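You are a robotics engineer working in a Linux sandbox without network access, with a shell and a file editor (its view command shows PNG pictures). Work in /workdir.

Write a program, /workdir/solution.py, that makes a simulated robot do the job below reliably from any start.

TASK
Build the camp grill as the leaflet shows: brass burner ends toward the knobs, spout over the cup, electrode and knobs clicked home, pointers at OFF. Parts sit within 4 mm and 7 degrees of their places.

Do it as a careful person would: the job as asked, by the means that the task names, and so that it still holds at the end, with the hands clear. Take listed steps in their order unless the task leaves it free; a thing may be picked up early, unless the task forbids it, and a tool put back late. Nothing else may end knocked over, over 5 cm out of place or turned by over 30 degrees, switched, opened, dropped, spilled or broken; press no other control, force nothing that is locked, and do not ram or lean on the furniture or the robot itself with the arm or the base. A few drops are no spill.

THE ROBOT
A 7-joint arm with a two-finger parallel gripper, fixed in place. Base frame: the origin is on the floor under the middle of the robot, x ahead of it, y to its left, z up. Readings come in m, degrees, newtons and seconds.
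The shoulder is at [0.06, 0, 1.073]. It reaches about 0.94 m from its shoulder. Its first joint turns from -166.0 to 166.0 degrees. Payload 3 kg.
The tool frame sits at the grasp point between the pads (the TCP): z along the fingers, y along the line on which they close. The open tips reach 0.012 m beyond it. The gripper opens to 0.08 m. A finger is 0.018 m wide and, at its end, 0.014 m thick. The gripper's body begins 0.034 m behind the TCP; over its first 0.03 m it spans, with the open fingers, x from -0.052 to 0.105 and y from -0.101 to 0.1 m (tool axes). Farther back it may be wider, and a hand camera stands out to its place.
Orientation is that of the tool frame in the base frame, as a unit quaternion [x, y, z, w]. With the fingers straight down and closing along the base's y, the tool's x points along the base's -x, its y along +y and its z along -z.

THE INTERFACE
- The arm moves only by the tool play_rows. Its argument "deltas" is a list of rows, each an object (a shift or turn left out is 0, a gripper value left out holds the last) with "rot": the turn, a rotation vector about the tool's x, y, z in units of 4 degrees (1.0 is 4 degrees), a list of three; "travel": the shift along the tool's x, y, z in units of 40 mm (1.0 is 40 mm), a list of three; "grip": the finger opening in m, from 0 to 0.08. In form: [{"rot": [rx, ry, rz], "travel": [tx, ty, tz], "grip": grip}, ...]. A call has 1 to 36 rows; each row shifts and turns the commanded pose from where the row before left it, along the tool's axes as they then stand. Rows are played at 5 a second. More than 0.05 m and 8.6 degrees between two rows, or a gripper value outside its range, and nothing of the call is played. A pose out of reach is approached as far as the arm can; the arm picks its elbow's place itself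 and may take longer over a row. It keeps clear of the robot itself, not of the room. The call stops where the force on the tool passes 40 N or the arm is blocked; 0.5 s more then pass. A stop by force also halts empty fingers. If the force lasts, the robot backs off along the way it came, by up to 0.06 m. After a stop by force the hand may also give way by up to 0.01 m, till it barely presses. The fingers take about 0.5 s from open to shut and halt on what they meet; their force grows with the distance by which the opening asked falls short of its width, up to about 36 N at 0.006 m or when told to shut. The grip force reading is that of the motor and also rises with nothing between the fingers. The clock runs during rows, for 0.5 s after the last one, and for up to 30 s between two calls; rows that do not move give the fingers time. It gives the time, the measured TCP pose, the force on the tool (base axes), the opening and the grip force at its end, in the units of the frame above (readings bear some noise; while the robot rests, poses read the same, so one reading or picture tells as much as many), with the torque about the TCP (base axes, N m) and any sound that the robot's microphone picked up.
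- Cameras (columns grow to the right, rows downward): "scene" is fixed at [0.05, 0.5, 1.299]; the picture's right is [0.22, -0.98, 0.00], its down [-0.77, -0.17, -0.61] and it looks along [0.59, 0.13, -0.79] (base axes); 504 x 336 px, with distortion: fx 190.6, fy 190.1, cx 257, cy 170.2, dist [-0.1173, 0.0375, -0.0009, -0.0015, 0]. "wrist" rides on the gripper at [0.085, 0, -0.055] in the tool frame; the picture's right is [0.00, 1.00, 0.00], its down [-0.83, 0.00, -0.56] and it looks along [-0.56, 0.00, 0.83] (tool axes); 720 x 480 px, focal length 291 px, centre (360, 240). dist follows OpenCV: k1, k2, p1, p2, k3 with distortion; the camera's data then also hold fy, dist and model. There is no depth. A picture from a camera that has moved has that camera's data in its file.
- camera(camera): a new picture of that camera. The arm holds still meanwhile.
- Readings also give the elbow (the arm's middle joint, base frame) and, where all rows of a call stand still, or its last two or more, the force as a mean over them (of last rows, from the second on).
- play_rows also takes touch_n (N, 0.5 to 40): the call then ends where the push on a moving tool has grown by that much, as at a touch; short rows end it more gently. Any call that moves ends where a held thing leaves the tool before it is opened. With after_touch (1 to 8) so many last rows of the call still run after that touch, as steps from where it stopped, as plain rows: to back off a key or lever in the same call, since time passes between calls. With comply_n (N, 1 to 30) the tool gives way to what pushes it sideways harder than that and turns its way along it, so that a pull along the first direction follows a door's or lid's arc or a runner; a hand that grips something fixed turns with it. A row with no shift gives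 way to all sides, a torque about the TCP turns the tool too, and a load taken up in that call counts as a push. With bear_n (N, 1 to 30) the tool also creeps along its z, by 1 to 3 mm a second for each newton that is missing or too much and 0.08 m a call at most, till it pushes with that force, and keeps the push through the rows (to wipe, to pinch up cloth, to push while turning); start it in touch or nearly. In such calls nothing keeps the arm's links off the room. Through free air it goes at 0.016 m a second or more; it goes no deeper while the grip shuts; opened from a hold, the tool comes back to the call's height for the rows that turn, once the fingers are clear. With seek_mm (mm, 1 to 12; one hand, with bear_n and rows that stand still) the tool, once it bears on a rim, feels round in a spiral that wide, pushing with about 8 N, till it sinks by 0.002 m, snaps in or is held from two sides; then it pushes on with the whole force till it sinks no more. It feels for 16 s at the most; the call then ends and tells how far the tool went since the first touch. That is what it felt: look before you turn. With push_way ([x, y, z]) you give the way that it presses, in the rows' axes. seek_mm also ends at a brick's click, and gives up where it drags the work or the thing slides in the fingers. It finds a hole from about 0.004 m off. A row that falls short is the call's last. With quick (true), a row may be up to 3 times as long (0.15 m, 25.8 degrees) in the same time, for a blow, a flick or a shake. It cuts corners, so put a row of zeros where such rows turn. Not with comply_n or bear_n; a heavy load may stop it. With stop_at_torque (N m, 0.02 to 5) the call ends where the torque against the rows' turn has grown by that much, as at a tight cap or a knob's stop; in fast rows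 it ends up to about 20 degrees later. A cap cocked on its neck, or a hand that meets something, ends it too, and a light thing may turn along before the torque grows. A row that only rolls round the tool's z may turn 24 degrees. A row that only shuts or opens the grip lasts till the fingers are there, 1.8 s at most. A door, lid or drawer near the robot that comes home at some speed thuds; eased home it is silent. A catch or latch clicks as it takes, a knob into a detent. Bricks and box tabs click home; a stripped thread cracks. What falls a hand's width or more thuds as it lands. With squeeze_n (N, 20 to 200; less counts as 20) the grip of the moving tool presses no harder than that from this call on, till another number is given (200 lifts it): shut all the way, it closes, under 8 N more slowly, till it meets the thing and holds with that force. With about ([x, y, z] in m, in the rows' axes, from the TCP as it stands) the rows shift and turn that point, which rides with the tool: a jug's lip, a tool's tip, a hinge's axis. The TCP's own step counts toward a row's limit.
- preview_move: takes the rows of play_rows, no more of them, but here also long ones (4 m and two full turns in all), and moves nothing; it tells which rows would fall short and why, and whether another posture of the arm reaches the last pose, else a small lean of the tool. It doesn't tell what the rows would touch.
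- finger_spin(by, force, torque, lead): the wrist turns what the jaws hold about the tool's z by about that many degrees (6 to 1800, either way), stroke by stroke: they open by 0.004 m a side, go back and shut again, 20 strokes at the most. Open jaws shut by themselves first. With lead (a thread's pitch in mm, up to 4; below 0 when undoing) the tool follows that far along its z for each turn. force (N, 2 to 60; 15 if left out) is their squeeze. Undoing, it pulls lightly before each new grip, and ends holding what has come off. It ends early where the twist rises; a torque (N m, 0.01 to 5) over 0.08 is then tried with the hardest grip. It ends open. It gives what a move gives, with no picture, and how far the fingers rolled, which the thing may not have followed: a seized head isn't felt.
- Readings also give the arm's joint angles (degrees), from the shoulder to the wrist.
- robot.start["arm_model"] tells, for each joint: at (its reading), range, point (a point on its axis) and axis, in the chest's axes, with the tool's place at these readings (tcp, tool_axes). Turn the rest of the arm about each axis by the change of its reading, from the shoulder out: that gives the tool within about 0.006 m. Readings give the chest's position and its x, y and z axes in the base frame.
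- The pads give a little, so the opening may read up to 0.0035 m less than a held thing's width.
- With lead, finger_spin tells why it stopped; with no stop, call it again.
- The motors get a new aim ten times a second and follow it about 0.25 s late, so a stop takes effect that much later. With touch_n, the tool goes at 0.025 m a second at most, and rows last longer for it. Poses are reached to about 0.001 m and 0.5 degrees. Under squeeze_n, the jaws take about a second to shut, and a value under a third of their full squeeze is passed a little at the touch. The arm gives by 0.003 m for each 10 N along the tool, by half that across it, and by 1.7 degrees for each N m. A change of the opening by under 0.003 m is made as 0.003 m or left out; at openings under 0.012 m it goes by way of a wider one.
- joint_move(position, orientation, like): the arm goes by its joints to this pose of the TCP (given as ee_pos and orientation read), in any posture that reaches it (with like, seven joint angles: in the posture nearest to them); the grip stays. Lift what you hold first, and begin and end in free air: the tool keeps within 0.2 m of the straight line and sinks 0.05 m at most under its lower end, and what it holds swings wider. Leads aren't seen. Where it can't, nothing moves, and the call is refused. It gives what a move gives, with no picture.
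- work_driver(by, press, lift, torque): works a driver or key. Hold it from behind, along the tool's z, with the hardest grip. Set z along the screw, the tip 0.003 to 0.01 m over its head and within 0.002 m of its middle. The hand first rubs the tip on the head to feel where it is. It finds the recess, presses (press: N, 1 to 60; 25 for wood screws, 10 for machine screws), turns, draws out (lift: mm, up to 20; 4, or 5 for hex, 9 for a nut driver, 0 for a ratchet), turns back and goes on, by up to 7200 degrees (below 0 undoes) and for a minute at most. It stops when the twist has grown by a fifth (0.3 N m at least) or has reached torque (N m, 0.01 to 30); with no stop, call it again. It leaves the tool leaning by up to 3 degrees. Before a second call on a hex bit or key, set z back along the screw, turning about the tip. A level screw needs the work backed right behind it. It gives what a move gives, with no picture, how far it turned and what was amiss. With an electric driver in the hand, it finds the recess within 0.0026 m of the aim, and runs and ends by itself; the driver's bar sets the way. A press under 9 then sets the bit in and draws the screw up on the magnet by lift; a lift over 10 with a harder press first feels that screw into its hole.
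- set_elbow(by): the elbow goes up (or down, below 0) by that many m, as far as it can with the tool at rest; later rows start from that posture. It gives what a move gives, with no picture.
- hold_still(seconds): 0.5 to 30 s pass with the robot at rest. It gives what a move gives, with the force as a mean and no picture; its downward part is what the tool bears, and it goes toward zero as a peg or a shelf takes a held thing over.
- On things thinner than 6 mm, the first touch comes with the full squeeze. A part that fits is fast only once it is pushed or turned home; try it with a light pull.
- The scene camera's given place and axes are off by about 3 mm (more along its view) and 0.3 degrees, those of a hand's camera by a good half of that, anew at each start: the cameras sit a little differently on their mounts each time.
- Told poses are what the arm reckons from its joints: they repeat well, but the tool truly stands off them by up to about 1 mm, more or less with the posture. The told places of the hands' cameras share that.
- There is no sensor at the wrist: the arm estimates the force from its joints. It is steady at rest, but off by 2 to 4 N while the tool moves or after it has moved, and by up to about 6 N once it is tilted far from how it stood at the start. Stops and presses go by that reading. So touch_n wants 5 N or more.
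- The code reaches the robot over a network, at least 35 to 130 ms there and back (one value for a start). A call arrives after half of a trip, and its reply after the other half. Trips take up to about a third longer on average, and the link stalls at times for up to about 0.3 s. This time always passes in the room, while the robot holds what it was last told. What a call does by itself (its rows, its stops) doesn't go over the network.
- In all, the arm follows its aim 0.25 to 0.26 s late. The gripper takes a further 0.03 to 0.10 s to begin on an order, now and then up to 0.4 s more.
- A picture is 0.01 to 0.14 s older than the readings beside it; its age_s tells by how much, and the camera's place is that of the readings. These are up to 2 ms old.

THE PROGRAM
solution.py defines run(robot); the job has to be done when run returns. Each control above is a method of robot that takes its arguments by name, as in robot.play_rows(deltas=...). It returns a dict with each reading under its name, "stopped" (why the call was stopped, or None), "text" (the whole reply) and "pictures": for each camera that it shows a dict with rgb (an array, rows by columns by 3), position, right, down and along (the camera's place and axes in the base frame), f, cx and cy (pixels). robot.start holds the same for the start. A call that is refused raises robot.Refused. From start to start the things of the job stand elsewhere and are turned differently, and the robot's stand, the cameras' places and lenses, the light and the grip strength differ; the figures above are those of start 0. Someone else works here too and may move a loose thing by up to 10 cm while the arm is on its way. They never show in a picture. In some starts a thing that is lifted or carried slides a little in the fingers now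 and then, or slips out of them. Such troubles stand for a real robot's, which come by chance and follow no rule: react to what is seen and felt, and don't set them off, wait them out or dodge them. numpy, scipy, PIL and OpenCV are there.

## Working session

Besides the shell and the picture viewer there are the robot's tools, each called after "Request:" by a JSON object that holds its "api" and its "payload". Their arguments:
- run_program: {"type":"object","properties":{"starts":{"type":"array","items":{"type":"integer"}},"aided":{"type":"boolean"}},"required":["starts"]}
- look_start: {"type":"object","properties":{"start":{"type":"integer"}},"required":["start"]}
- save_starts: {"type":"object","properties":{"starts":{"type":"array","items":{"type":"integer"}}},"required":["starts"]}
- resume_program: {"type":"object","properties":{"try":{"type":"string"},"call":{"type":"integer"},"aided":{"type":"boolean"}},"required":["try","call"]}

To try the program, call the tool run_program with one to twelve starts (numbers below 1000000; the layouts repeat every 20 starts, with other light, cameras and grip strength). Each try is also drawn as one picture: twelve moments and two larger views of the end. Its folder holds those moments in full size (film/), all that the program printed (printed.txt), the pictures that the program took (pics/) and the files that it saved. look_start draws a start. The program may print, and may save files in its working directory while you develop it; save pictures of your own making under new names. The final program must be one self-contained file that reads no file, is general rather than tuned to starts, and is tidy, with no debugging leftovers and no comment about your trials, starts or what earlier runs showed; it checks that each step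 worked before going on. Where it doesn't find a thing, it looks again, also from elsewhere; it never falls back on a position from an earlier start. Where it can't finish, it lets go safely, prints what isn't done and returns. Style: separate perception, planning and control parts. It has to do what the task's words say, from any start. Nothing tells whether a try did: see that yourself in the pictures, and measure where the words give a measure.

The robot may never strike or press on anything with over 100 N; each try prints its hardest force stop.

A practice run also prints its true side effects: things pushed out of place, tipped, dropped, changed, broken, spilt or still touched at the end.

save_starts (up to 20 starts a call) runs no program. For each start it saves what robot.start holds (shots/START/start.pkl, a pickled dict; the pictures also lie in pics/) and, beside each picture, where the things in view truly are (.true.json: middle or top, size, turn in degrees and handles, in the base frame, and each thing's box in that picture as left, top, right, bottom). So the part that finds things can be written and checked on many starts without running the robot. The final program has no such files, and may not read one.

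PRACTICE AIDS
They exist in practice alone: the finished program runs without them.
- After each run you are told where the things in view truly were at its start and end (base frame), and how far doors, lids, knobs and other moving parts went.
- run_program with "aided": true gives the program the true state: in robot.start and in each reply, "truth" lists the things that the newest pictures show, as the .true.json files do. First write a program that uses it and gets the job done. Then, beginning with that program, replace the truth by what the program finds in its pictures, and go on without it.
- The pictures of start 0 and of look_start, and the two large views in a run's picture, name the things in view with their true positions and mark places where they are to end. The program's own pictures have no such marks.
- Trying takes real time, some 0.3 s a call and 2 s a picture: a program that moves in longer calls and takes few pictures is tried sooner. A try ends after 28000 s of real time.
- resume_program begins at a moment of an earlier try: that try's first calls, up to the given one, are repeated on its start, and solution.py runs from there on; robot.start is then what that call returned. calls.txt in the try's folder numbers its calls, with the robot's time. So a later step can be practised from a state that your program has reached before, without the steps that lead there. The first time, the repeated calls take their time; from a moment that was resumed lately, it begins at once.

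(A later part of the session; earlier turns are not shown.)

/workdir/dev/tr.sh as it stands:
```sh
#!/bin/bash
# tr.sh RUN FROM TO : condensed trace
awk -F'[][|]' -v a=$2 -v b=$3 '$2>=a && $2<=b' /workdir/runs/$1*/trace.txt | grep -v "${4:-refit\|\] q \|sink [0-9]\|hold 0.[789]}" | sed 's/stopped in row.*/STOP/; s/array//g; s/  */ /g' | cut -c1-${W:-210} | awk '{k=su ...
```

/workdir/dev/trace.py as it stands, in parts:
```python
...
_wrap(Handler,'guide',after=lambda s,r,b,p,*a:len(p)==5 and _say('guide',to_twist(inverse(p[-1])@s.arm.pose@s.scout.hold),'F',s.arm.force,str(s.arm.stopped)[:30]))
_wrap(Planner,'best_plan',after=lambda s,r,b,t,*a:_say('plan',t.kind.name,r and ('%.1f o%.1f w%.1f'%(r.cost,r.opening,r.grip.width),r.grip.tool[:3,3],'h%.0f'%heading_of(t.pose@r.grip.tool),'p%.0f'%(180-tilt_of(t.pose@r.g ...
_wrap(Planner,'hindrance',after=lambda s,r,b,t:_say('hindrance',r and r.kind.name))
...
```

```bash
cd /workdir; W=260 dev/tr.sh 028_start8 225 450; echo; W=220 dev/tr.sh 028_start8 785 990
```

```text
[226|v41] closed o15.2 F [-0.5 0. -0.3]
[230|v42] DROP burner 0.00 [522.1 108.4 794.8]
[232|v42] >> let go on purpose: burner
[232|v42] RECOVER let go on purpose: burner None [510.7 72.9 817.5] None
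[248|v45] stray burner [('0.85', ([514.1, 109.2, 762.9]), '-93 92'), ('0.40', ([507. , -63.1, 776.8]), '89 172'), ('0.25', ([650.5, 74.5, 736.8]), '-45 93')] TRUE [([0.463, 0.235, 0.777], -139.0, 0), ([0.513, 0.108, 0.763], -93.0, 98)]
[256|v47] stray burner [('0.73', ([513.9, 109.5, 764.6]), '-93 92')] TRUE [([0.463, 0.235, 0.777], -139.0, 0), ([0.513, 0.108, 0.763], -93.0, 98)]
[264|v49] plan burner ('1.2 o34.0 w20.0', ([ 0., 0., 16.]), 'h-43', 'p0', None, ('firebox', 0, 0))
[264|v49] plan burner ('12.2 o30.6 w16.6', ([38.3, 16.5, 9.5]), 'h87', 'p12', None, ('burner tray', None, 42))
[264|v49] hindrance None
[264|v49] plan burner ('1.2 o34.0 w20.0', ([ 0., 0., 16.]), 'h-43', 'p0', None, ('firebox', 0, 0))
[264|v49] plan burner ('12.2 o30.6 w16.6', ([38.3, 16.5, 9.5]), 'h87', 'p12', None, ('burner tray', None, 42))
[268|v50] plan burner ('10.5 o30.0 w16.0', ([-0. , 3.1, 8. ]), 'h135', 'p0', None, ('cooking plate', None, 90))
[268|v50] plan burner ('10.5 o30.0 w16.0', ([-0. , 3.1, 8. ]), 'h-45', 'p0', None, ('burner tray', None, 90))
[268|v50] plan burner ('10.5 o30.0 w16.0', ([-0. , 3.1, 8. ]), 'h105', 'p0', None, ('cooking plate', None, 90))
[268|v50] plan burner ('10.6 o30.0 w16.0', ([-0. , 3.1, 8. ]), 'h-15', 'p0', None, ('cooking plate', None, 90))
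[268|v50] plan burner ('10.5 o30.0 w16.0', ([-0. , 3.1, 8. ]), 'h-45', 'p0', None, ('burner tray', None, 90))
[268|v50] plan burner ('1.8 o34.0 w20.0', ([ 0., 0., 16.]), 'h105', 'p0', None, ('firebox', 0, 0))
[268|v50] plan burner ('15.0 o28.8 w14.8', ([91.2, 10.5, 11.1]), 'h-92', 'p38', None, ('cooking plate', None, 42))
[272|v51] plan burner ('10.5 o30.0 w16.0', ([-0. , 3.1, 8. ]), 'h-45', 'p0', None, ('burner tray', None, 90))
[272|v51] plan burner ('10.5 o30.0 w16.0', ([-0. , 3.1, 8. ]), 'h105', 'p0', None, ('cooking plate', None, 90))
[272|v51] plan burner ('10.6 o30.0 w16.0', ([-0. , 3.1, 8. ]), 'h-15', 'p0', None, ('cooking plate', None, 90))
[272|v51] plan burner ('10.5 o30.0 w16.0', ([-0. , 3.1, 8. ]), 'h135', 'p0', None, ('cooking plate', None, 90))
[272|v51] plan burner ('10.5 o30.0 w16.0', ([-0. , 3.1, 8. ]), 'h-45', 'p0', None, ('burner tray', None, 90))
[272|v51] plan burner ('1.8 o34.0 w20.0', ([ 0., 0., 16.]), 'h105', 'p0', None, ('firebox', 0, 0))
[272|v51] plan burner ('15.0 o28.8 w14.8', ([91.2, 10.5, 11.1]), 'h-91', 'p38', None, ('cooking plate', None, 42))
[279|v51] closed o14.9 F [-1.1 -0.6 0.8]
[282|v52] hold 0.59 [ -7.5 -0.6 -1.6 -0.4 -13.1 -0. ] o14.9 F [-0.1 -0.9 -0.1]
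[288|v53] hold 0.65 [-0.2 0.4 0.4 -0.3 -0.1 0.2] o14.9 F [-0.7 0.6 -4.4]
[295|v54] sink -6 err [ 0.1 0.2 -1.7] [ 0. -0.3 -0.1] F [-0.3 0.1 -2.1] STOP
[295|v54] lower True short -1.7 clicks 1
[300|v55] >> burner set down on the way
[309|v57] >> the burner is not where it should be
[309|v57] RECOVER the burner is not where it should be None [189.5 549.5 852.3] None
[325|v60] stray burner [('0.70', ([221.7, 512.8, 764.3]), '98 6'), ('0.10', ([279.2, 544.9, 794.3]), '140 143'), ('-0.02', ([233.2, 407.7, 786.7]), '96 171')] TRUE [([0.463, 0.235, 0.777], -139.0, 0), ([0.222, 0.513, 0.764], 98.0, 180)]
[333|v62] stray burner [('0.87', ([222.1, 512.5, 765.3]), '98 112')] TRUE [([0.463, 0.235, 0.777], -139.0, 0), ([0.222, 0.513, 0.764], 98.0, 180)]
[341|v64] plan burner ('10.5 o30.0 w16.0', ([-0. , -2.9, 8. ]), 'h-45', 'p0', None, ('burner tray', None, 90))
[341|v64] plan burner ('10.5 o30.0 w16.0', ([-0. , -2.9, 8. ]), 'h106', 'p0', None, ('cooking plate', None, 90))
[341|v64] plan burner ('10.6 o30.0 w16.0', ([-0. , -2.9, 8. ]), 'h-14', 'p0', None, ('cooking plate', None, 90))
[341|v64] plan burner ('10.5 o30.0 w16.0', ([-0. , -2.9, 8. ]), 'h-45', 'p0', None, ('burner tray', None, 90))
[341|v64] plan burner ('10.5 o30.0 w16.0', ([-0. , -2.9, 8. ]), 'h106', 'p0', None, ('cooking plate', None, 90))
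[341|v64] plan burner ('12.7 o31.2 w17.2', ([ 0. , -10.9, 6.8]), 'h98', 'p12', None, ('burner tray', None, 90))
[341|v64] hindrance None
[341|v64] plan burner ('10.5 o30.0 w16.0', ([-0. , -2.9, 8. ]), 'h-45', 'p0', None, ('burner tray', None, 90))
[341|v64] plan burner ('10.5 o30.0 w16.0', ([-0. , -2.9, 8. ]), 'h106', 'p0', None, ('cooking plate', None, 90))
[341|v64] plan burner ('10.6 o30.0 w16.0', ([-0. , -2.9, 8. ]), 'h-14', 'p0', None, ('cooking plate', None, 90))
[341|v64] plan burner ('10.5 o30.0 w16.0', ([-0. , -2.9, 8. ]), 'h-45', 'p0', None, ('burner tray', None, 90))
[341|v64] plan burner ('10.5 o30.0 w16.0', ([-0. , -2.9, 8. ]), 'h106', 'p0', None, ('cooking plate', None, 90))
[341|v64] plan burner ('12.7 o31.2 w17.2', ([ 0. , -10.9, 6.8]), 'h98', 'p12', None, ('burner tray', None, 90))
[345|v65] plan burner ('10.5 o30.0 w16.0', ([-0. , -2.9, 8. ]), 'h-45', 'p0', None, ('burner tray', None, 90))
[345|v65] plan burner ('10.5 o30.0 w16.0', ([-0. , -2.9, 8. ]), 'h106', 'p0', None, ('cooking plate', None, 90))
[345|v65] plan burner ('10.6 o30.0 w16.0', ([-0. , -2.9, 8. ]), 'h-14', 'p0', None, ('cooking plate', None, 90))
[345|v65] plan burner ('10.5 o30.0 w16.0', ([-0. , -2.9, 8. ]), 'h-45', 'p0', None, ('burner tray', None, 90))
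[345|v65] plan burner ('10.5 o30.0 w16.0', ([-0. , -2.9, 8. ]), 'h106', 'p0', None, ('cooking plate', None, 90))
[345|v65] plan burner ('12.7 o31.2 w17.2', ([ 0. , -10.9, 6.8]), 'h98', 'p12', None, ('burner tray', None, 90))
[349|v66] plan burner ('10.5 o30.0 w16.0', ([-0. , -2.9, 8. ]), 'h-45', 'p0', None, ('burner tray', None, 90))
[349|v66] plan burner ('10.5 o30.0 w16.0', ([-0. , -2.9, 8. ]), 'h106', 'p0', None, ('cooking plate', None, 90))
[349|v66] plan burner ('10.6 o30.0 w16.0', ([-0. , -2.9, 8. ]), 'h-14', 'p0', None, ('cooking plate', None, 90))
[349|v66] plan burner ('10.5 o30.0 w16.0', ([-0. , -2.9, 8. ]), 'h-45', 'p0', None, ('burner tray', None, 90))
[349|v66] plan burner ('10.5 o30.0 w16.0', ([-0. , -2.9, 8. ]), 'h106', 'p0', None, ('cooking plate', None, 90))
[349|v66] plan burner ('12.7 o31.2 w17.2', ([ 0. , -10.9, 6.8]), 'h98', 'p12', None, ('burner tray', None, 90))
[356|v66] closed o19.8 F [-0.7 -0.5 2.6]
[359|v67] hold 0.36 [-0. 0.1 -0.2 -0. -0.1 -0.4] o19.2 F [-0.2 0.2 -2.6]
[365|v68] hold 0.24 [ 0. -0. 0. 0. 0. 0.] o19.2 F [ 0.1 0.1 -0.3]
[369|v69] hold 0.28 [ 0. -0. 0. 0. 0. 0.] o19.2 F [ 0. -0.6 0.1]
[372|v69] sink -6 err [0.1 0. 1.4] [0.1 0. 0.4] F [-0.6 -0.6 -0.2] STOP
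[372|v69] lower True short 1.4 clicks 1
[377|v70] >> burner set down on the way
[385|v72] plan burner ('10.5 o30.0 w16.0', ([-0. , -2.9, 8. ]), 'h-45', 'p0', None, ('burner tray', None, 90))
[385|v72] plan burner ('10.6 o30.0 w16.0', ([-0. , -2.9, 8. ]), 'h-14', 'p0', None, ('cooking plate', None, 90))
[385|v72] plan burner ('10.5 o30.0 w16.0', ([-0. , -2.9, 8. ]), 'h106', 'p0', None, ('cooking plate', None, 90))
[385|v72] plan burner ('10.6 o30.0 w16.0', ([-0. , -2.9, 8. ]), 'h-14', 'p0', None, ('cooking plate', None, 90))
[385|v72] plan burner ('10.5 o30.0 w16.0', ([-0. , -2.9, 8. ]), 'h-45', 'p0', None, ('burner tray', None, 90))
[385|v72] plan burner ('10.5 o30.0 w16.0', ([-0. , -2.9, 8. ]), 'h106', 'p0', None, ('cooking plate', None, 90))
[385|v72] plan burner ('1.6 o34.0 w20.0', ([ 0., 0., 16.]), 'h135', 'p0', None, ('firebox', 0, 0))
[385|v72] plan burner ('14.6 o30.6 w16.6', ([ 12. , -16.9, 9.9]), 'h-46', 'p12', None, ('burner tray', None, 42))
[385|v72] hindrance None
[385|v72] plan burner ('10.5 o30.0 w16.0', ([-0. , -2.9, 8. ]), 'h-45', 'p0', None, ('burner tray', None, 90))
[385|v72] plan burner ('10.6 o30.0 w16.0', ([-0. , -2.9, 8. ]), 'h-14', 'p0', None, ('cooking plate', None, 90))
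[385|v72] plan burner ('10.5 o30.0 w16.0', ([-0. , -2.9, 8. ]), 'h106', 'p0', None, ('cooking plate', None, 90))
[385|v72] plan burner ('10.6 o30.0 w16.0', ([-0. , -2.9, 8. ]), 'h-14', 'p0', None, ('cooking plate', None, 90))
[385|v72] plan burner ('10.5 o30.0 w16.0', ([-0. , -2.9, 8. ]), 'h-45', 'p0', None, ('burner tray', None, 90))
[385|v72] plan burner ('10.5 o30.0 w16.0', ([-0. , -2.9, 8. ]), 'h106', 'p0', None, ('cooking plate', None, 90))
[385|v72] plan burner ('1.6 o34.0 w20.0', ([ 0., 0., 16.]), 'h135', 'p0', None, ('firebox', 0, 0))
[385|v72] plan burner ('14.6 o30.6 w16.6', ([ 12. , -16.9, 9.9]), 'h-46', 'p12', None, ('burner tray', None, 42))
[390|v73] plan burner ('1.6 o34.0 w20.0', ([ 0., 0., 16.]), 'h135', 'p0', None, ('firebox', 0, 0))
[390|v73] plan burner ('12.6 o30.7 w16.7', ([ -0.1, -16.8, 10.3]), 'h-46', 'p24', None, ('burner tray', None, 42))
[395|v74] plan burner ('1.6 o34.0 w20.0', ([ 0., 0., 16.]), 'h135', 'p0', None, ('firebox', 0, 0))
[395|v74] plan burner ('12.6 o30.7 w16.7', ([ -0.1, -16.8, 10.3]), 'h-46', 'p24', None, ('burner tray', None, 42))
[402|v74] >> the fingers missed the burner
[402|v74] RECOVER the fingers missed the burner None [586.8 -8.7 771.9] None
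[426|v79] plan burner ('1.6 o34.0 w20.0', ([ 0., 0., 16.]), 'h135', 'p0', None, ('firebox', 0, 0))
[426|v79] plan burner ('12.3 o30.7 w16.7', ([ -0.1, -16.8, 10.3]), 'h-46', 'p24', None, ('burner tray', None, 42))
[426|v79] hindrance None
[426|v79] plan burner ('1.6 o34.0 w20.0', ([ 0., 0., 16.]), 'h135', 'p0', None, ('firebox', 0, 0))
[426|v79] plan burner ('12.3 o30.7 w16.7', ([ -0.1, -16.8, 10.3]), 'h-46', 'p24', None, ('burner tray', None, 42))
[430|v80] >> the burner is not where it should be
[430|v80] RECOVER the burner is not where it should be None [609.2 13.6 861. ] None
[446|v83] >> WRITTEN OFF burner
[446|v83] RECOVER WRITTEN OFF burner None [581.9 -1.3 896.1] None

[786|v140] DROP knob 1.00 [337.1 129. 846.4]
[788|v140] >> let go on purpose: knob
[788|v140] RECOVER let go on purpose: knob None [337.1 129.3 862.1] None
[807|v143] stray knob [('0.68', ([337. , 128.5, 817.1]), '-143 1'), ('0.23', ([164. , 210.6, 717.8]), '140 90'), ('-0.13', ([197.5, 169.2, 760.1]), '-2 121')] TRUE [([0.021, 0.481, 0.758], -45.0, 0), ([0.337, 0.128, 0.81
[817|v145] stray knob [('0.66', ([337. , 128.5, 817.5]), '-143 1')] TRUE [([0.021, 0.481, 0.758], -45.0, 0), ([0.337, 0.128, 0.817], -142.0, 0)]
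[817|v145] plan knob ('7.2 o47.0 w33.0', ([ 0., 0., 15.]), 'h-113', 'p1', None, ('firebox', 1, 0))
[822|v146] plan knob ('7.1 o47.0 w33.0', ([ 0., 0., 15.]), 'h-112', 'p1', None, ('firebox', 1, 0))
[827|v147] plan knob ('7.2 o47.0 w33.0', ([ 0., 0., 15.]), 'h-112', 'p1', None, ('firebox', 1, 0))
[834|v147] closed o32.2 F [-0.4 -0.2 -0.4]
[837|v148] hold 0.61 [ 0.2 -0.1 0.2 -0.1 0.1 0.1] o32.2 F [-0.1 -0.5 -1.5]
[843|v149] hold 0.64 [ 0. -0. -0. -0.1 0.1 0.1] o32.2 F [ 0.8 0.3 -0.4]
[847|v150] hold 0.65 [ 0. -0. 0. -0.1 0.1 0.1] o32.2 F [ 0.6 0.4 -0.1]
[851|v150] sink -5 err [-0.2 -0.1 1. ] [ 0.1 -0. -0.1] F [0.6 2.4 1.6] STOP
[853|v150] lower False short 4.9 clicks 2
[859|v151] hold 0.47 [-1.6 0.1 -3.7 0. 1.3 0.2] o32.5 F [-0.2 -0.3 -0.4]
[867|v152] hold 0.61 [ 0.1 -0. -0.1 0. 0. 0. ] o32.2 F [-0.1 0.5 0.4]
[870|v152] sink -5 err [-0.1 -0.5 9.9] [-0.2 -0.2 -0.2] F [0.2 0.4 0.2] STOP
[872|v152] lower False short 9.4 clicks 2
[878|v153] hold 0.62 [ 0.1 0. -0. 0. 0. 0.1] o32.2 F [ 0.8 0.4 -0.4]
[882|v154] hold 0.61 [ 0.1 0. -0. 0. 0. 0. ] o32.2 F [-0.3 0.5 0.1]
[885|v154] sink -5 err [-0. 0.6 10.5] [0.2 0.2 0. ] F [0.4 0.3 0.6] STOP
[887|v154] lower False short 13.4 clicks 2
[890|v155] hold 0.37 [-2.3 0.5 -3.7 0.3 0.5 0. ] o31.9 F [-0.6 0. -1. ]
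[897|v156] hold 0.53 [ 0.3 0.1 -0.2 0. 0. 0.1] o31.9 F [0.3 0.4 1. ]
[900|v156] sink -5 err [-0.3 -0.6 12. ] [-0.1 -0. -0. ] F [ 1.1 -0.7 -1. ] STOP
[903|v156] lower False short 17.1 clicks 2
[906|v157] hold 0.55 [ 0.2 -0.1 -0.1 0.1 -0. -0. ] o31.9 F [-0.2 1.4 -1. ]
[910|v158] hold 0.55 [ 0.2 -0. -0.1 0. -0. 0. ] o31.9 F [-0.2 -1. 0.9]
[913|v158] sink -5 err [ 0.2 -0.1 10.5] [-0. 0.1 0. ] F [0.2 0.4 1. ] STOP
[915|v158] lower False short 17.2 clicks 2
[916|v158] >> the knob did not go in
[916|v158] RECOVER the knob did not go in knob [337.7 131.9 855. ] None
[921|v158] sink -8 err [-0.1 0. 9. ] [0.2 0.1 0.2] F [-0.1 -0.3 0.4] STOP
[937|v161] stray knob [('0.30', ([334.5, 116. , 822. ]), '-43 177'), ('0.30', ([167.3, 208.1, 724.3]), '141 90'), ('-0.12', ([517.2, 241.9, 813.1]), '76 104')] TRUE [([0.021, 0.481, 0.758], -45.0, 0), ([0.335, 0.121, 0.8
[945|v163] stray knob [('0.39', ([334.1, 115.5, 822.3]), '-46 175')] TRUE [([0.021, 0.481, 0.758], -45.0, 0), ([0.335, 0.121, 0.823], -140.0, 34)]
[955|v165] stray knob [('-0.31', ([168.8, 206.9, 726.1]), '141 90')] TRUE [([0.021, 0.481, 0.758], -45.0, 0), ([0.335, 0.121, 0.823], -140.0, 34)]
[981|v171] Traceback (most recent call last):
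[981|v171] cpu 1263
```

```bash
cd /workdir; sed -i "s/_wrap(Planner,'best_plan',after=lambda s,r,b,t,\*a:_say(/_wrap(Planner,'best_plan',after=lambda s,r,b,t,*a:len(a)<2 and _say(/" dev/trace.py; grep -h "plan knob" runs/02[2-8]*/trace.txt | grep -o "w[0-9.]*'.*firebox" | cut -c1-5 | sort | uniq -c; grep -l "plan knob.*w33.*firebox" runs/02*/trace.txt; grep -n "def burner_shape" -A28 src/20_models.py; grep -n "def knob_shape" -A22 src/20_models.py; sed -n 130,228p src/30_fit.py
```

```text
    127 w11.0
     13 w33.0
runs/026_start16/trace.txt
runs/027_start8/trace.txt
runs/028_start8/trace.txt
149:def burner_shape():
150-    """The brass end points along x."""
151-    shape = Shape(4)
152-    shape.solid([(x + end * inset, side * (10 - inset), z) for x, end in ((-100, 1), (74.8, -1)) for side in SIDES
153-                 for inset, z in ((0, 0), (0, 13.5), (2, 16))])
154-    for height in (0.8, 15.2):
155-        shape.rectangle((-98.8, 74), (-8.8, 8.8), height)
156-    shape.spacing = 2
157-    shape.rod((75, 0, 8), (99.7, 0, 8), 7.4)
158-    shape.circle((99.7, 0, 8), 7.3, (1, 0, 0))
159-    for x, y in grid_of(61.7 - 7.015 * np.arange(23), (-4, 4)):
160-        shape.circle((x, y, 16), 1.25, fine=True)
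161-    shape.paints.append(("brass", np.vstack([ring_points((x, 0, 8), (1, 0, 0), 7.4, 8)[0] for x in (81, 87, 93)])))
162-    shape.paint("steel", (-85, -45, -5, 35, 65), (0,), (16,))
163-    return shape
164-
165-
166-def shield_shape():
167-    """A sheet bent to a roof with two lips."""
168-    shape = Shape(4)
169-    outer = [(-20, 0), (-20, 10), (0, 19), (20, 10), (20, 0)]
170-    inner = [(-18.4, 0), (-18.4, 9), (0, 17.3), (18.4, 9), (18.4, 0)]
171-    for k in range(4):
172-        shape.solid([(x, y, z) for x in (-115.5, 115.5) for y, z in outer[k:k + 2] + inner[k:k + 2]])
173-    for y, z in outer + inner[::2]:
174-        shape.line((-115.5, y, z), (115.5, y, z))
175-    shape.spacing = 2
176-    for end, profile in product(SIDES, (outer, inner)):
177-        shape.line(*[(115.5 * end, y, z) for y, z in profile])
195:def knob_shape():
196-    """The orange pointer lies along -x."""
197-    shape = Shape(1.5)
198-    shape.rod((0, 0, 1.7), (0, 0, 14.3), 16.6)
199-    shape.rod((0, 0, 0), (0, 0, 18.2), 15.4, outline=False)
200-    for height, radius in ((0.2, 5.3), (0.2, 15.6), (1.7, 16.65), (13.8, 16.7), (18.1, 15.85)):
201-        shape.circle((0, 0, height), radius)
202-    shape.block((-15.2, 15.2), (-5.3, 5.3), (18, 28.1))
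203-    shape.rectangle((-15.3, 15.3), (-5.5, 5.5), 28.2)
204-    shape.rectangle((-15.2, -1.8), (-2.05, 2.05), 29.4)
205-    for x, y in grid_of((-14.8, 14.8), (-4.9, 4.9)):
206-        shape.rod((x, y, 18.5), (x, y, 27.5), 0.5)
207-    shape.paint("orange", (-13, -9, -5), (0,), (29.4,))
208-    shape.paint("dark", (3, 8, 13), (0,), (29,))
209-    shape.paint("dark", (-7, 0, 7), (-11, 11), (0, 18.4))
210-    shape.paint("dark", (-9, 0, 9), (-5.3, 5.3), (23,))
211-    shape.paints.append(("dark", ring_points((0, 0, 8), UP, 16.6, 12)[0]))
212-    return shape
213-
214-
215-def plate_shape():
216-    """The spout points along -y; the origin is level with the ends of the four pins."""
217-    shape = Shape(4)
    offset, strength = nearest_edges(view, pixels, normals, reach)
    seen = apply(inverse(view.camera) @ pose, points)
    slope = np.c_[normals, -(normals * seen[:, :2]).sum(1) / seen[:, 2]] * view.focal / seen[:, 2:]
    return apply(pose, points), slope @ view.camera[:3, :3].T, offset, np.clip((strength - 1.5) / 6.0, 0.0, 1.0)


def match_all(views, shape, pose, reach, others=()):
    matches = [match_edges(view, shape, pose, reach, others) for view in views]
    return [np.concatenate(column) for column in zip(*matches)]


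def by_twist(points, slope, pivot):
    """How a twist of the thing in the frame pivot moves its edge points."""
    slope = slope @ pivot[:3, :3]
    return np.c_[slope, np.radians(np.cross(apply(inverse(pivot), points), slope))]


def robust_solve(matrix, offset, weight, slack, home, scale):
    """Least squares, held toward home, that discounts edges which disagree with the rest."""
    stiffness = 1.0 / np.asarray(slack, float) ** 2
    step = np.zeros(matrix.shape[1])
    for _ in range(5):
        trust = weight / (1 + ((offset - matrix @ step) / scale) ** 2) ** 2
        normal = matrix.T @ (matrix * trust[:, None]) + np.diag(stiffness)
        step = np.linalg.solve(normal, matrix.T @ (trust * offset) + stiffness * home)
    return step


def fit_pose(views, shape, pose, slack, reaches=(6, 4, 3, 2, 2), others=(), pivot=None, anchor=None):
    """Moves the pose till the model's edges lie on those of the pictures.

    slack tells, for the six freedoms of the frame pivot, how far the thing is likely off anchor.
    """
    anchor = pose if anchor is None else anchor
    pivot = shift(*apply(anchor, shape.middle)) if pivot is None else pivot
    for reach in reaches:
        points, slope, offset, weight = match_all(views, shape, pose, reach, others)
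        home = to_twist(inverse(pivot) @ anchor @ inverse(pose) @ pivot)
        step = robust_solve(by_twist(points, slope, pivot), offset, weight, slack, home, 0.5 * reach)
        pose = pivot @ from_twist(step) @ inverse(pivot) @ pose
    return pose


def edge_support(views, shape, pose, others=()):
    """The share of the edges in view that the pictures confirm, and their number."""
    _, _, offset, weight = match_all(views, shape, pose, 2.5, others)
    agreement = np.sqrt(weight) * np.exp(-(offset / 1.2) ** 2)
    return agreement.sum() / max(len(offset), 1), len(offset)


def colour_support(views, shape, pose, others=()):
    """How well the least matching of the model's colours in view is confirmed."""
    found = {}
    for view in views:
        for colour, facing in shape.spots_from(apply(inverse(pose), view.camera[:3, 3])).items():
            shown = apply(pose, facing)[view.shows(apply(pose, facing), others)]
            if len(shown):
                found.setdefault(colour, []).extend(view.lens.likeness(view.colours(shown), colour))
    return min((np.mean(values) for values in found.values()), default=0.0 if shape.paints else 1.0)


def support(views, shape, pose, others=(), colourless=0.4):
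    """From 0 to 1, how well the pictures bear out that the thing is at this pose."""
    share, count = edge_support(views, shape, pose, others)
    in_view = min(1.0, count / min(len(shape.points) / 4, 100))
    return share * in_view * min(1.0, colourless + colour_support(views, shape, pose, others))


def calibrate(views, shape, pose):
    """Finds the camera's place on the tool from views of a thing that stands on the table."""
    lens, count = views[0].lens, len(views)
    anchor = planar(*pose[:2, 3], TABLE_TOP, yaw_of(pose))
    told, cameras = [view.tool for view in views], [view.camera for view in views]
    for reach in (10, 8, 8, 6, 6, 5, 4, 3, 3, 2, 2, 2):
        play = (0.1, 0.1, 0.1, 0.02, 0.02, 0.02) if reach > 5 else (0.4, 0.4, 0.4, 0.05, 0.05, 0.05)
        slack = np.r_[20, 20, 0.3, 0.05, 0.05, 5, 3, 3, 3, 0.4, 0.4, 0.4, np.tile(play, count)]
        equations = []
        for number, view in enumerate(views):
            points, slope, offset, weight = match_edges(view, shape, pose, reach)
            by_camera = -by_twist(points, slope, view.camera)
            by_view = np.kron(np.eye(count)[number], by_camera)
            equations.append((np.c_[by_twist(points, slope, pose), by_camera, by_view], offset, weight))
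        home = [inverse(pose) @ anchor, inverse(lens.mount) @ NOMINAL_MOUNT]
        home += [inverse(camera) @ tool @ lens.mount for camera, tool in zip(cameras, told)]
        step = robust_solve(*(np.concatenate(column) for column in zip(*equations)), slack,
                            np.concatenate([to_twist(way) for way in home]), 0.5 * reach).reshape(-1, 6)
        pose, lens.mount = pose @ from_twist(step[0]), lens.mount @ from_twist(step[1])
        cameras = [camera @ from_twist(step[1]) @ from_twist(own) for camera, own in zip(cameras, step[2:])]
        for view, camera in zip(views, cameras):
            view.tool = camera @ inverse(lens.mount)
    return pose


def table_white(views, points):
    """The colour of the bare table: the light share of what is seen at these points."""
    colours = np.vstack([view.colours(points[view.shows(points)]) for view in views])
    level = colours.min(1)
    low, high = np.percentile(level, [65, 90])
    return np.median(colours[(level >= low) & (level <= high)], 0)
```

```bash
cd /workdir; cat dev/cv.py dev/mkcases2.py dev/mktrue.py dev/mv.py; cat dev/data.py | head -60
```

```text
# cv.py cols size half[mm] CASE[:view,view][@]... : crops round the true place; @ draws the saved pose
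from bench import *
def crop(v,c,half,size,items=()):
    q=v.project(c[None])[0]; r=half*v.focal/apply(inverse(v.camera),c)[2]; s=size/(2*r)
    im=(255*(np.clip(v.rgb*v.gain,0,255)[...,::-1]/255.)**.7).astype(np.uint8)
    M=np.array([[-s,0,size/2+s*q[0]],[0,-s,size/2+s*q[1]]]); im=cv2.warpAffine(im,M,(size,size),flags=cv2.INTER_CUBIC)
    for shape,pose,others in items:
        pts,pix,n,_=visible_edges(v,shape,pose,others,2.5)
        if len(pts):
            off,st=nearest_edges(v,pix,n,2.5)
            for p,o,t in zip(pix,off,st): cv2.circle(im,tuple(np.round((M@[*p,1])*16).astype(int)),16,(0,255,0) if abs(o)<1 and t>3 else (0,0,255),-1,cv2.LINE_AA,4)
    return im
if __name__=='__main__':
    ims=[]
    for a in sys.argv[4:]:
        draw={'@':'poses','%':'true'}.get(a[-1]); a=a.rstrip('@%').split(':'); n,W,kind,far,close=case(a[0]); V=far+close
        items=[(kind.shape,pickle.load(open(f'/workdir/tmp/{draw}/{a[0]}.pkl','rb')),W.others())] if draw else []
        for k in (map(int,a[1].split(',')) if len(a)>1 else (3,4)):
            im=crop(V[k],np.array(n['truth']['centre'])*1e3,float(sys.argv[3]),int(sys.argv[2]),items); cv2.putText(im,f"{a[0][4:]} {k} T{n['truth']['tilt']}",(4,14),0,.45,(0,255,255),1); ims.append(im)
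    grid(ims,int(sys.argv[1]),'/workdir/tmp/a.png')
# mkcases2.py RUN... : cases from the drops of a drop-harness or real run
from data import *
import re
KN={k.name:k for k in KD.values()}
for run in sys.argv[1:]:
    f=sorted(glob.glob(f'/workdir/runs/{run}*/trace.txt'))[0]; T=open(f).read().split('\n'); L=pickle.load(open(f.replace('trace.txt','log.pkl'),'rb')); num=0; run=f.split('/')[-2]
    for i,l in enumerate(T):
        m=re.match(r'\[(\d+)\|v(\d+)\] RECOVER (let go on purpose|a part slipped).*\[ *(.*?)\]',l)
        if not m: continue
        v=int(m.group(2)); w=L['views'][v]
        if 'load' not in w: continue
        kind=KN[w['load'][0]]; mids=[apply(p,kind.shape.middle) for k,p,s in w['world'] if k==kind.name]; far=L['views'][v+1:v+4]
        c=[t for x in far[::-1] for t in x['truth'] or [] if KD.get(t['name']) is kind and all(np.linalg.norm(np.array(t['centre'])*1e3-q)>8 for q in mids)]
        if not c or c[0]['centre'][2]<.7: continue
        at=np.array(m.group(4).split(),float); t=min(c,key=lambda t:np.linalg.norm(np.array(t['centre'])*1e3-at)); ctr=np.array(t['centre'])*1e3
        def same(x): return any(u['name']==t['name'] and np.linalg.norm(np.array(u['centre'])*1e3-ctr)<2 for u in x['truth'] or [])
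        close=[x for x in L['views'][v+4:v+30] if same(x) and 'load' not in x and np.linalg.norm((x['tool']@NOMINAL_MOUNT)[:3,3]-ctr)<215 and apply(inverse(x['tool']@NOMINAL_MOUNT),ctr)[2]>.85*np.linalg.norm((x['tool']@NOMINAL_MOUNT)[:3,3]-ctr)][:2]
        n=dict(kind=kind.name,at=at,point=np.array([*at[:2],760]),far=3,close=2,truth=t,world=far[-1]['world'],views=far+(close+far)[:2],mount=L['views'][-1]['mount'],white=L['views'][-1]['white'],arm=(L['start']['arm_model'],L['start']['chest position']),name=f"{run[:3]}_{run[9:]}_{num}"); num+=1
        pickle.dump(n,open(f"/workdir/tmp/cases/{n['name']}.pkl",'wb')); fb=[p for k,p,s in n['world'] if k=='firebox'][0]
        print(n['name'],kind.name[:7],apply(inverse(fb),ctr).round().astype(int).tolist(),t['tilt'],len(close))
from bench import *
def one(name):
    n,W,kind,far,close=case(name); t=n['truth']; c=shift(*np.array(t['centre'])*1e3); back=shift(*-kind.shape.middle); V=far+close; O=W.others()
    G=[turn(z=a)@turn(x=t['tilt'])@turn(z=b) for a in range(0,360,4) for b in (range(0,360,4) if t['tilt']>1 else (0,))]
    lim=2.1 if t['tilt']>1 else 2.1
    G=[g for g in G if abs(wrap(2*(yaw_of(g)-t['yaw'])))<2*lim or (abs(g[2,0])>.9 and abs(wrap(4*(yaw_of(g@turn(z=90))-t['yaw'])))<4*lim)]
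    if kind in (BURNER,SHIELD,LONG_GUARD,SHORT_GUARD): G=[g for g in G if abs(g[2,0])<.7]
    def ev(p,V,reach=2.5):
        _,_,off,w=match_all(V,kind.shape,p,reach,O); return (np.sqrt(w)*np.exp(-(off/(reach/2))**2)-.3).sum()*(.4+colour_support(V,kind.shape,p,O)*(kind in(BURNER,)))
    G=sorted((c@g@back for g in G),key=lambda p:-ev(p,close,4))[:8]
    G=[fit_pose(V,kind.shape,g,(.3,.3,.3,1,1,1),(4,3,2,2),O) for g in G]
    p=max(G,key=lambda p:ev(p,V)); pickle.dump(p,open(f'/workdir/tmp/true/{name}.pkl','wb'))
    U=[unexplained(v,O) for v in V]
    return f"{name:9s} {kind.name[:5]} T{t['tilt']:<4d} t{tilt_of(p):.0f} d{np.linalg.norm(apply(p,kind.shape.middle)-c[:3,3]):.1f} far %.2f %d"%edge_support(U[:3],kind.shape,p,O)+' close %.2f %d'%edge_support(U[3:],kind.shape,p,O)+' col %.2f %.2f'%(colour_support(far,kind.shape,p,O),colour_support(close,kind.shape,p,O))
if __name__=='__main__':
    os.makedirs('/workdir/tmp/true',exist_ok=True); cv2.setNumThreads(1)
    with mp.Pool(2) as P:
        for s in P.imap(one,names(sys.argv[1:])): print(s,flush=True)
# mv.py cols scale RUN:idx[:x0,y0,x1,y1] ... : overlays from several runs
from data import *
KN={k.name:k for k in KD.values()}; ims=[]; sc=float(sys.argv[2]); cache={}
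def one(run,i):
    if run not in cache: cache.clear(); cache[run]=pickle.load(open(sorted(glob.glob(f"/workdir/runs/{run}*/log.pkl"))[0],'rb'))
    L=cache[run]; d=dict(L['views'][i]); lens=Lens(); lens.mount=L['views'][-1]['mount']; lens.white=L['views'][-1]['white']
    d['rgb']=cv2.imdecode(d['jpg'],1); return View(d,d['tool'],d['opening'],lens),d
for a in sys.argv[3:]:
    p=a.split(':'); v,d=one(p[0],int(p[1])); crop=list(map(int,p[2].split(','))) if len(p)>2 else None
    s=sc*(720/(crop[2]-crop[0]) if crop else 1)
    im=np.clip(v.rgb*v.gain,0,255)[...,::-1]
    im=cv2.resize((255*(im/255.)**.75).astype(np.uint8),None,fx=s,fy=s,interpolation=cv2.INTER_CUBIC)
    items=[(KN[n].shape,p) for n,p,_ in d.get('world',[])]
    if 'load' in d: items.append((KN[d['load'][0]].shape,v.tool@d['load'][1]))
    for k,(shape,pose) in enumerate(items):
        pts,pix,n,_=visible_edges(v,shape,pose,items[:k]+items[k+1:])
        if not len(pts): continue
        off,st=nearest_edges(v,pix,n,2.5)
        for q,o,t in zip(pix,off,st): cv2.circle(im,tuple(np.round(((q+.5)*s-.5)*16).astype(int)),11,(0,255,0) if abs(o)<1 and t>3 else (0,0,255),-1,cv2.LINE_AA,4)
    im=im[::-1,::-1]
    if crop: im=im[int(crop[1]*s):int(crop[3]*s),int(crop[0]*s):int(crop[2]*s)]
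    im=im.copy(); cv2.putText(im,p[0][-7:]+' '+p[1],(5,20),0,.6,(0,255,255),2); ims.append(im)
grid(ims,int(sys.argv[1]),'/workdir/tmp/a.png')
from logs import *; import tools
KD={'camp grill firebox':FIREBOX,'burner tube':BURNER,'flame shield':SHIELD,'long wind guard':LONG_GUARD,'short wind guard':SHORT_GUARD,'small grease cup':CUP,'small cooking plate':PLATE,'camp grill knob':KNOB,'white spark electrode':ELECTRODE,'camp grill leaflet':LEAFLET,'burner tray':BURNER_TRAY,'camp grill plate tray':PLATE_TRAY}
SH={n:k.shape for n,k in KD.items()}
def tpose(t):
    n=t['name']; c=np.array(t['centre'])*1e3; z=t['foot_top_z'][0]*1e3
    p=planar(c[0],c[1],z,t['yaw'])
    if 'firebox' in n: return p@shift(-27,17.7,0)
    if 'cooking' in n: return p@shift(0,8,0)
    if 'electrode' in n and t['tilt']>45: return planar(c[0],c[1],z+6.5,t['yaw'])@turn(x=90)@shift(z=-22)
    return p
def truth_of(V):
    T={}
    for v in V:
        for t in v.truth: T[(t['name'],tuple(np.round(t['centre'],2)))]=t
    return [(t['name'],tpose(t)) for t in T.values()]
def surveys(cal=True):
    C=pickle.load(open('/workdir/tmp/cal.pkl','rb'))
    for d,(m,p) in C.items():
        V,L=load('/workdir/'+d+'/log.pkl')
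        g=grid_of(np.arange(-200,950,15),np.arange(-200,950,15),[740]); r=np.hypot(g[:,0]-60,g[:,1]); az=np.degrees(np.arctan2(g[:,1],g[:,0]-60))
        V[0].lens.white=table_white(V[:6],g[(r>400)&(r<750)&(az>5)&(az<85)])
        if cal: V[0].lens.mount=m
        yield d[5:],V,truth_of(V)
def layout(s):
    T={}
    for k in (s,s+20,s+40):
        for f in glob.glob(f'/workdir/shots/{k}/pics/*.true.json'):
            J=json.load(open(f)); J=J if isinstance(J,list) else J.get('things',J)
            for t in J: T[(t['name'],tuple(np.round(t['centre'],2)))]=t
    W=World(); W.things=[Thing(KD[t['name']],tpose(t)) for t in T.values() if t['name'] in KD]
    for k in (PLATE_TRAY,BURNER_TRAY):
        if W.one(k) and W.one(k).pose[:2,1]@W.one(k).pose[:2,3]<0: W.one(k).pose=W.one(k).pose@turn(z=180)
    return W
def layout_full(s):
    W=layout(s)
    def away(p): return p if p[:2,1]@p[:2,3]>0 else p@turn(z=180)
    if not W.one(PLATE_TRAY): W.things.append(Thing(PLATE_TRAY,away(W.one(LONG_GUARD).pose)@shift(0,-142,-4)))
    if not W.one(BURNER_TRAY):
        g=max((away(g.pose) for g in W.all(SHORT_GUARD)),key=lambda p:p[:2,1]@p[:2,3]); W.things.append(Thing(BURNER_TRAY,g@shift(20,-142,-4)))
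    return W
```

```bash
cd /workdir/dev; export OMP_NUM_THREADS=1; python3 mkcases2.py 028_start1 028_start3 028_start5 028_start8; python3 mv.py 2 1 028_start8:46 028_start8:47 028_start8:61 028_start8:62
```

```text
028_1_0 electro [-269, -126, 11] 90 2
028_1_1 burner [345, -73, 11] 0 2
028_1_2 burner [0, -44, 36] 0 2
028_1_3 flame s [239, 7, 53] 20 2
028_1_4 flame s [344, -1, 12] 0 2
028_1_5 grease  [-77, -128, 18] 0 2
028_1_6 knob [-17, -70, 69] 78 2
028_1_7 knob [-369, -140, 19] 0 2
028_3_0 electro [344, 98, 28] 0 2
028_3_1 burner [-159, 63, 24] 90 2
028_3_2 burner [-129, 55, 10] 90 2
028_3_3 flame s [-64, -30, 66] 19 2
028_3_4 flame s [-249, -2, 22] 4 2
028_3_5 grease  [49, -70, 81] 65 2
028_3_6 knob [435, 78, 18] 0 2
028_3_7 knob [165, 45, 77] 0 2
028_5_0 electro [-294, -25, 23] 90 2
028_5_1 burner [0, -44, 37] 0 2
028_5_2 burner [33, 27, 57] 17 2
028_5_3 flame s [346, -44, 13] 0 2
028_5_4 flame s [1, 45, 61] 0 2
028_5_5 grease  [-145, -146, 27] 21 2
028_5_6 knob [-117, -114, 13] 131 2
028_5_7 knob [130, -64, 98] 90 2
028_8_0 electro [168, -308, 28] 0 2
028_8_1 burner [53, 173, 23] 98 2
028_8_2 burner [44, 174, 23] 98 2
028_8_3 flame s [1, -48, 61] 0 2
028_8_4 flame s [-8, 303, 13] 0 2
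028_8_5 grease  [162, -241, 22] 0 2
028_8_6 knob [165, 46, 77] 0 2
```

View /workdir/tmp/a.png

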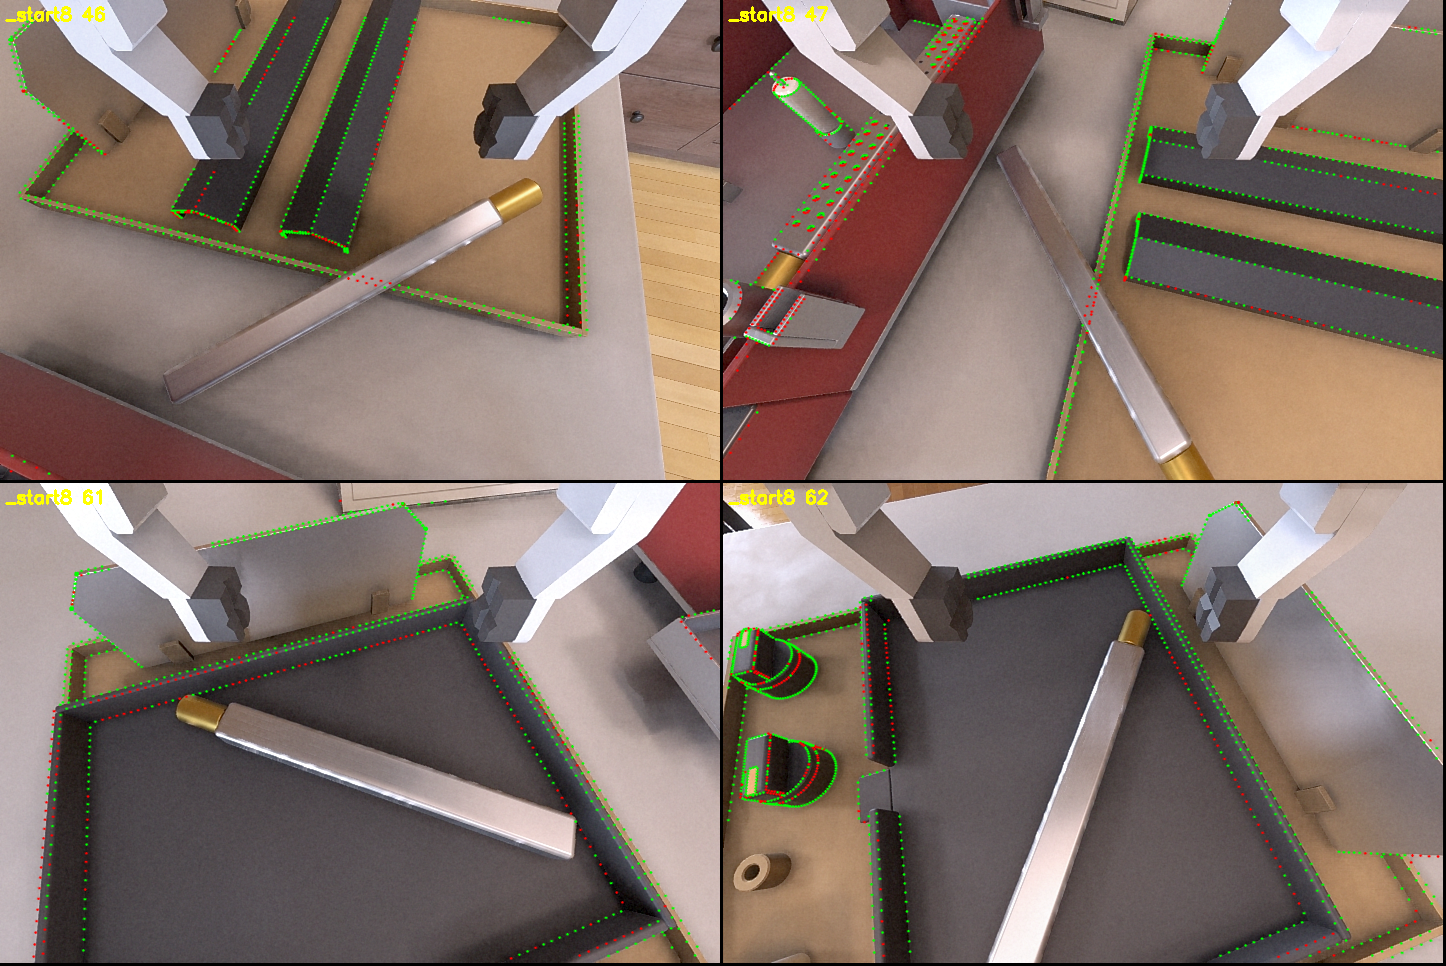

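```bash
cd /workdir; for r in 026_start16 027_start8; do echo == $r; grep -n "plan knob\|lower\|>> .*knob" runs/$r/trace.txt | awk '/plan knob/{f=1} f' | sed 's/array//g; s/  */ /g' | cut -c1-130 | head -24; done; cat dev/pb.py
```

```text
== 026_start16
413:[811|v155] plan knob ('0.3 o25.0 w11.0', ([ 0. , 0. , 31.8]), 'h135', 'p0', None, ('firebox', 1, 0))
415:[816|v156] plan knob ('0.3 o25.0 w11.0', ([ 0. , 0. , 31.8]), 'h136', 'p0', None, ('firebox', 1, 0))
417:[820|v157] plan knob ('0.3 o25.0 w11.0', ([ 0. , 0. , 31.8]), 'h136', 'p0', None, ('firebox', 1, 0))
423:[833|v158] >> let go on purpose: knob
429:[850|v161] plan knob ('0.3 o25.0 w11.0', ([ 0. , 0. , 31.8]), 'h136', 'p0', None, ('firebox', 1, 0))
431:[854|v162] plan knob ('0.3 o25.0 w11.0', ([ 0. , 0. , 31.8]), 'h137', 'p0', None, ('firebox', 1, 0))
433:[858|v163] plan knob ('0.3 o25.0 w11.0', ([ 0. , 0. , 31.8]), 'h136', 'p0', None, ('firebox', 1, 0))
444:[880|v166] lower True short 1.4 clicks 1
447:[885|v167] >> knob in place
449:[885|v167] plan knob ('4.7 o42.0 w33.0', ([ 0., 0., 15.]), 'h75', 'p0', None, ('firebox', 0, 0))
451:[890|v168] plan knob ('5.3 o38.0 w33.0', ([ 0., 0., 15.]), 'h75', 'p0', None, ('firebox', 0, 0))
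453:[894|v169] plan knob ('4.7 o42.0 w33.0', ([ 0., 0., 15.]), 'h75', 'p0', None, ('firebox', 0, 0))
459:[908|v170] >> let go on purpose: knob
469:[937|v175] plan knob ('0.0 o25.0 w11.0', ([ 0. , 0. , 31.8]), 'h136', 'p0', None, ('plate tray', None, 0))
471:[937|v175] plan knob ('0.0 o25.0 w11.0', ([ 0. , 0. , 31.8]), 'h136', 'p0', None, ('plate tray', None, 0))
473:[942|v176] plan knob ('0.0 o25.0 w11.0', ([ 0. , 0. , 31.8]), 'h136', 'p0', None, ('plate tray', None, 0))
475:[946|v177] plan knob ('0.0 o25.0 w11.0', ([ 0. , 0. , 31.8]), 'h135', 'p0', None, ('plate tray', None, 0))
486:[967|v180] lower True short 0.5 clicks 1
489:[972|v181] >> knob set down on the way
493:[980|v183] plan knob ('0.0 o25.0 w11.0', ([ 0. , 0. , 31.8]), 'h136', 'p0', None, ('plate tray', None, 0))
495:[980|v183] plan knob ('0.0 o25.0 w11.0', ([ 0. , 0. , 31.8]), 'h136', 'p0', None, ('plate tray', None, 0))
497:[985|v184] plan knob ('0.0 o25.0 w11.0', ([ 0. , 0. , 31.8]), 'h136', 'p0', None, ('plate tray', None, 0))
499:[989|v185] plan knob ('0.0 o25.0 w11.0', ([ 0. , 0. , 31.8]), 'h136', 'p0', None, ('plate tray', None, 0))
510:[1008|v188] lower True short 0.3 clicks 1
== 027_start8
55:[274|v49] plan knob ('4.7 o42.0 w33.0', ([ 0., 0., 15.]), 'h166', 'p0', None, ('firebox', 1, 0))
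58:[279|v50] plan knob ('4.7 o42.0 w33.0', ([ 0., 0., 15.]), 'h166', 'p0', None, ('firebox', 1, 0))
60:[284|v51] plan knob ('4.7 o42.0 w33.0', ([ 0., 0., 15.]), 'h166', 'p0', None, ('firebox', 1, 0))
68:[327|v57] >> knob 87
69:[327|v57] plan knob ('0.1 o25.0 w11.0', ([ 0. , 0. , 31.8]), 'h133', 'p0', None, ('cooking plate', None, 0))
71:[331|v58] plan knob ('0.1 o25.0 w11.0', ([ 0. , 0. , 31.8]), 'h133', 'p0', None, ('cooking plate', None, 0))
73:[335|v59] plan knob ('9.1 o36.0 w33.0', ([ 0., 0., 15.]), 'h15', 'p0', None, ('firebox', 0, 0))
75:[339|v60] plan knob ('0.1 o25.0 w11.0', ([ 0. , 0. , 31.8]), 'h135', 'p0', None, ('cooking plate', None, 0))
80:[379|v66] >> knob 131
# pb.py [pattern...] : plans for the fallen parts of the saved cases, in a world as it would be at that step
from bench import *
def staged(W,kind):
    fb=W.one(FIREBOX)
    for k in ORDER[:ORDER.index(kind)]:
        W.things=[t for t in W.things if t.kind is not k]+[Thing(k,fb.pose@s,i) for i,s in enumerate(k.seats)]
    W.things=[t for t in W.things if not(t.kind is kind and t.seat is None and (tilt_of(t.pose)>3 or t in W.lying_on(fb)))]
    W.things=[t for t in W.things if not(t.kind.grips and t.seat is None and t.kind is not ELECTRODE and (tilt_of(t.pose)>3 or t in W.lying_on(fb)))]
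    return W
def settled(kind,pose):
    r=max(kind.rests,key=lambda r:(pose[:3,:3]@r[2,:3])[2]); top=pose[:3,:3]@r[2,:3]; low=apply(pose,kind.shape.hull)[:,2].min(); m=apply(pose,kind.shape.middle)
    return shift(*m[:2])@resting_on(low,kind.shape,turn(*unit(np.cross(top,UP))*np.degrees(np.arccos(min(1,top[2]))))@pose)
def play(P,W,t,show=True):
    out=[]
    for _ in range(5):
        p=P.best_plan(t)
        if p is None: return out+['NOGRIP']
        tool=t.pose@p.grip.tool
        if p.way is not None:
            end=t.pose@p.way[-1]; out.append('slide%.0f'%gap(t.pose,end)[0]); t.pose=end
            t.pose=come_to_rest(t.kind,end); t.pose[2,3]-=P.relief(t).room(t.pose,t.kind.shape.skin(14),0)[0][0]
            continue
        out.append('flip '*bool(p.swing)+'%s(%.1f w%.0f+%.0f p%.0f)'%('seat' if p.place.seat is not None else p.place.host.kind.name[:7]+'%.0f'%tilt_of(p.place.pose),p.cost,p.grip.width,p.opening-p.grip.width,180-tilt_of(tool)))
        if p.place.seat is not None: return out
        t.pose=p.place.pose if p.place.host.kind is FIREBOX else shift(z=(p.place.host.pose@shift(z=p.place.host.kind.floor))[2,3]-apply(p.place.pose,t.kind.shape.hull)[:,2].min())@settled(t.kind,p.place.pose)
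    return out+['LOOP']
def setup(name):
    n=pickle.load(open(f'/workdir/tmp/cases/{name}.pkl','rb')); kind=KN[n['kind']]
    W=World(); W.things=[Thing(KN[k],p,s) for k,p,s in n['world']]; staged(W,kind)
    t=Thing(kind,pickle.load(open(f'/workdir/tmp/true/{name}.pkl','rb')))
    W.things=[o for o in W.things if not(o.kind is kind and overlap(kind.shape,o.pose,t.pose))]+[t]
    return n,W,Planner(Kinematics(*n['arm']),W),t
def one(name):
    n,W,P,t=setup(name); t0=time.process_time(); s=f"{name:9s} {t.kind.name[:5]} T{n['truth']['tilt']:<3d} {apply(inverse(W.one(FIREBOX).pose),t.middle).round().astype(int).tolist()} "
    if crowded(t.kind.shape,t.pose,W.others(t)): return s+'crowded'
    return s+' '.join(play(P,W,t))+' %.0fs'%(time.process_time()-t0)
if __name__=='__main__':
    cv2.setNumThreads(1)
    with mp.Pool(2) as Q:
        for s in Q.imap(one,names(sys.argv[1:])): print(s,flush=True)
```

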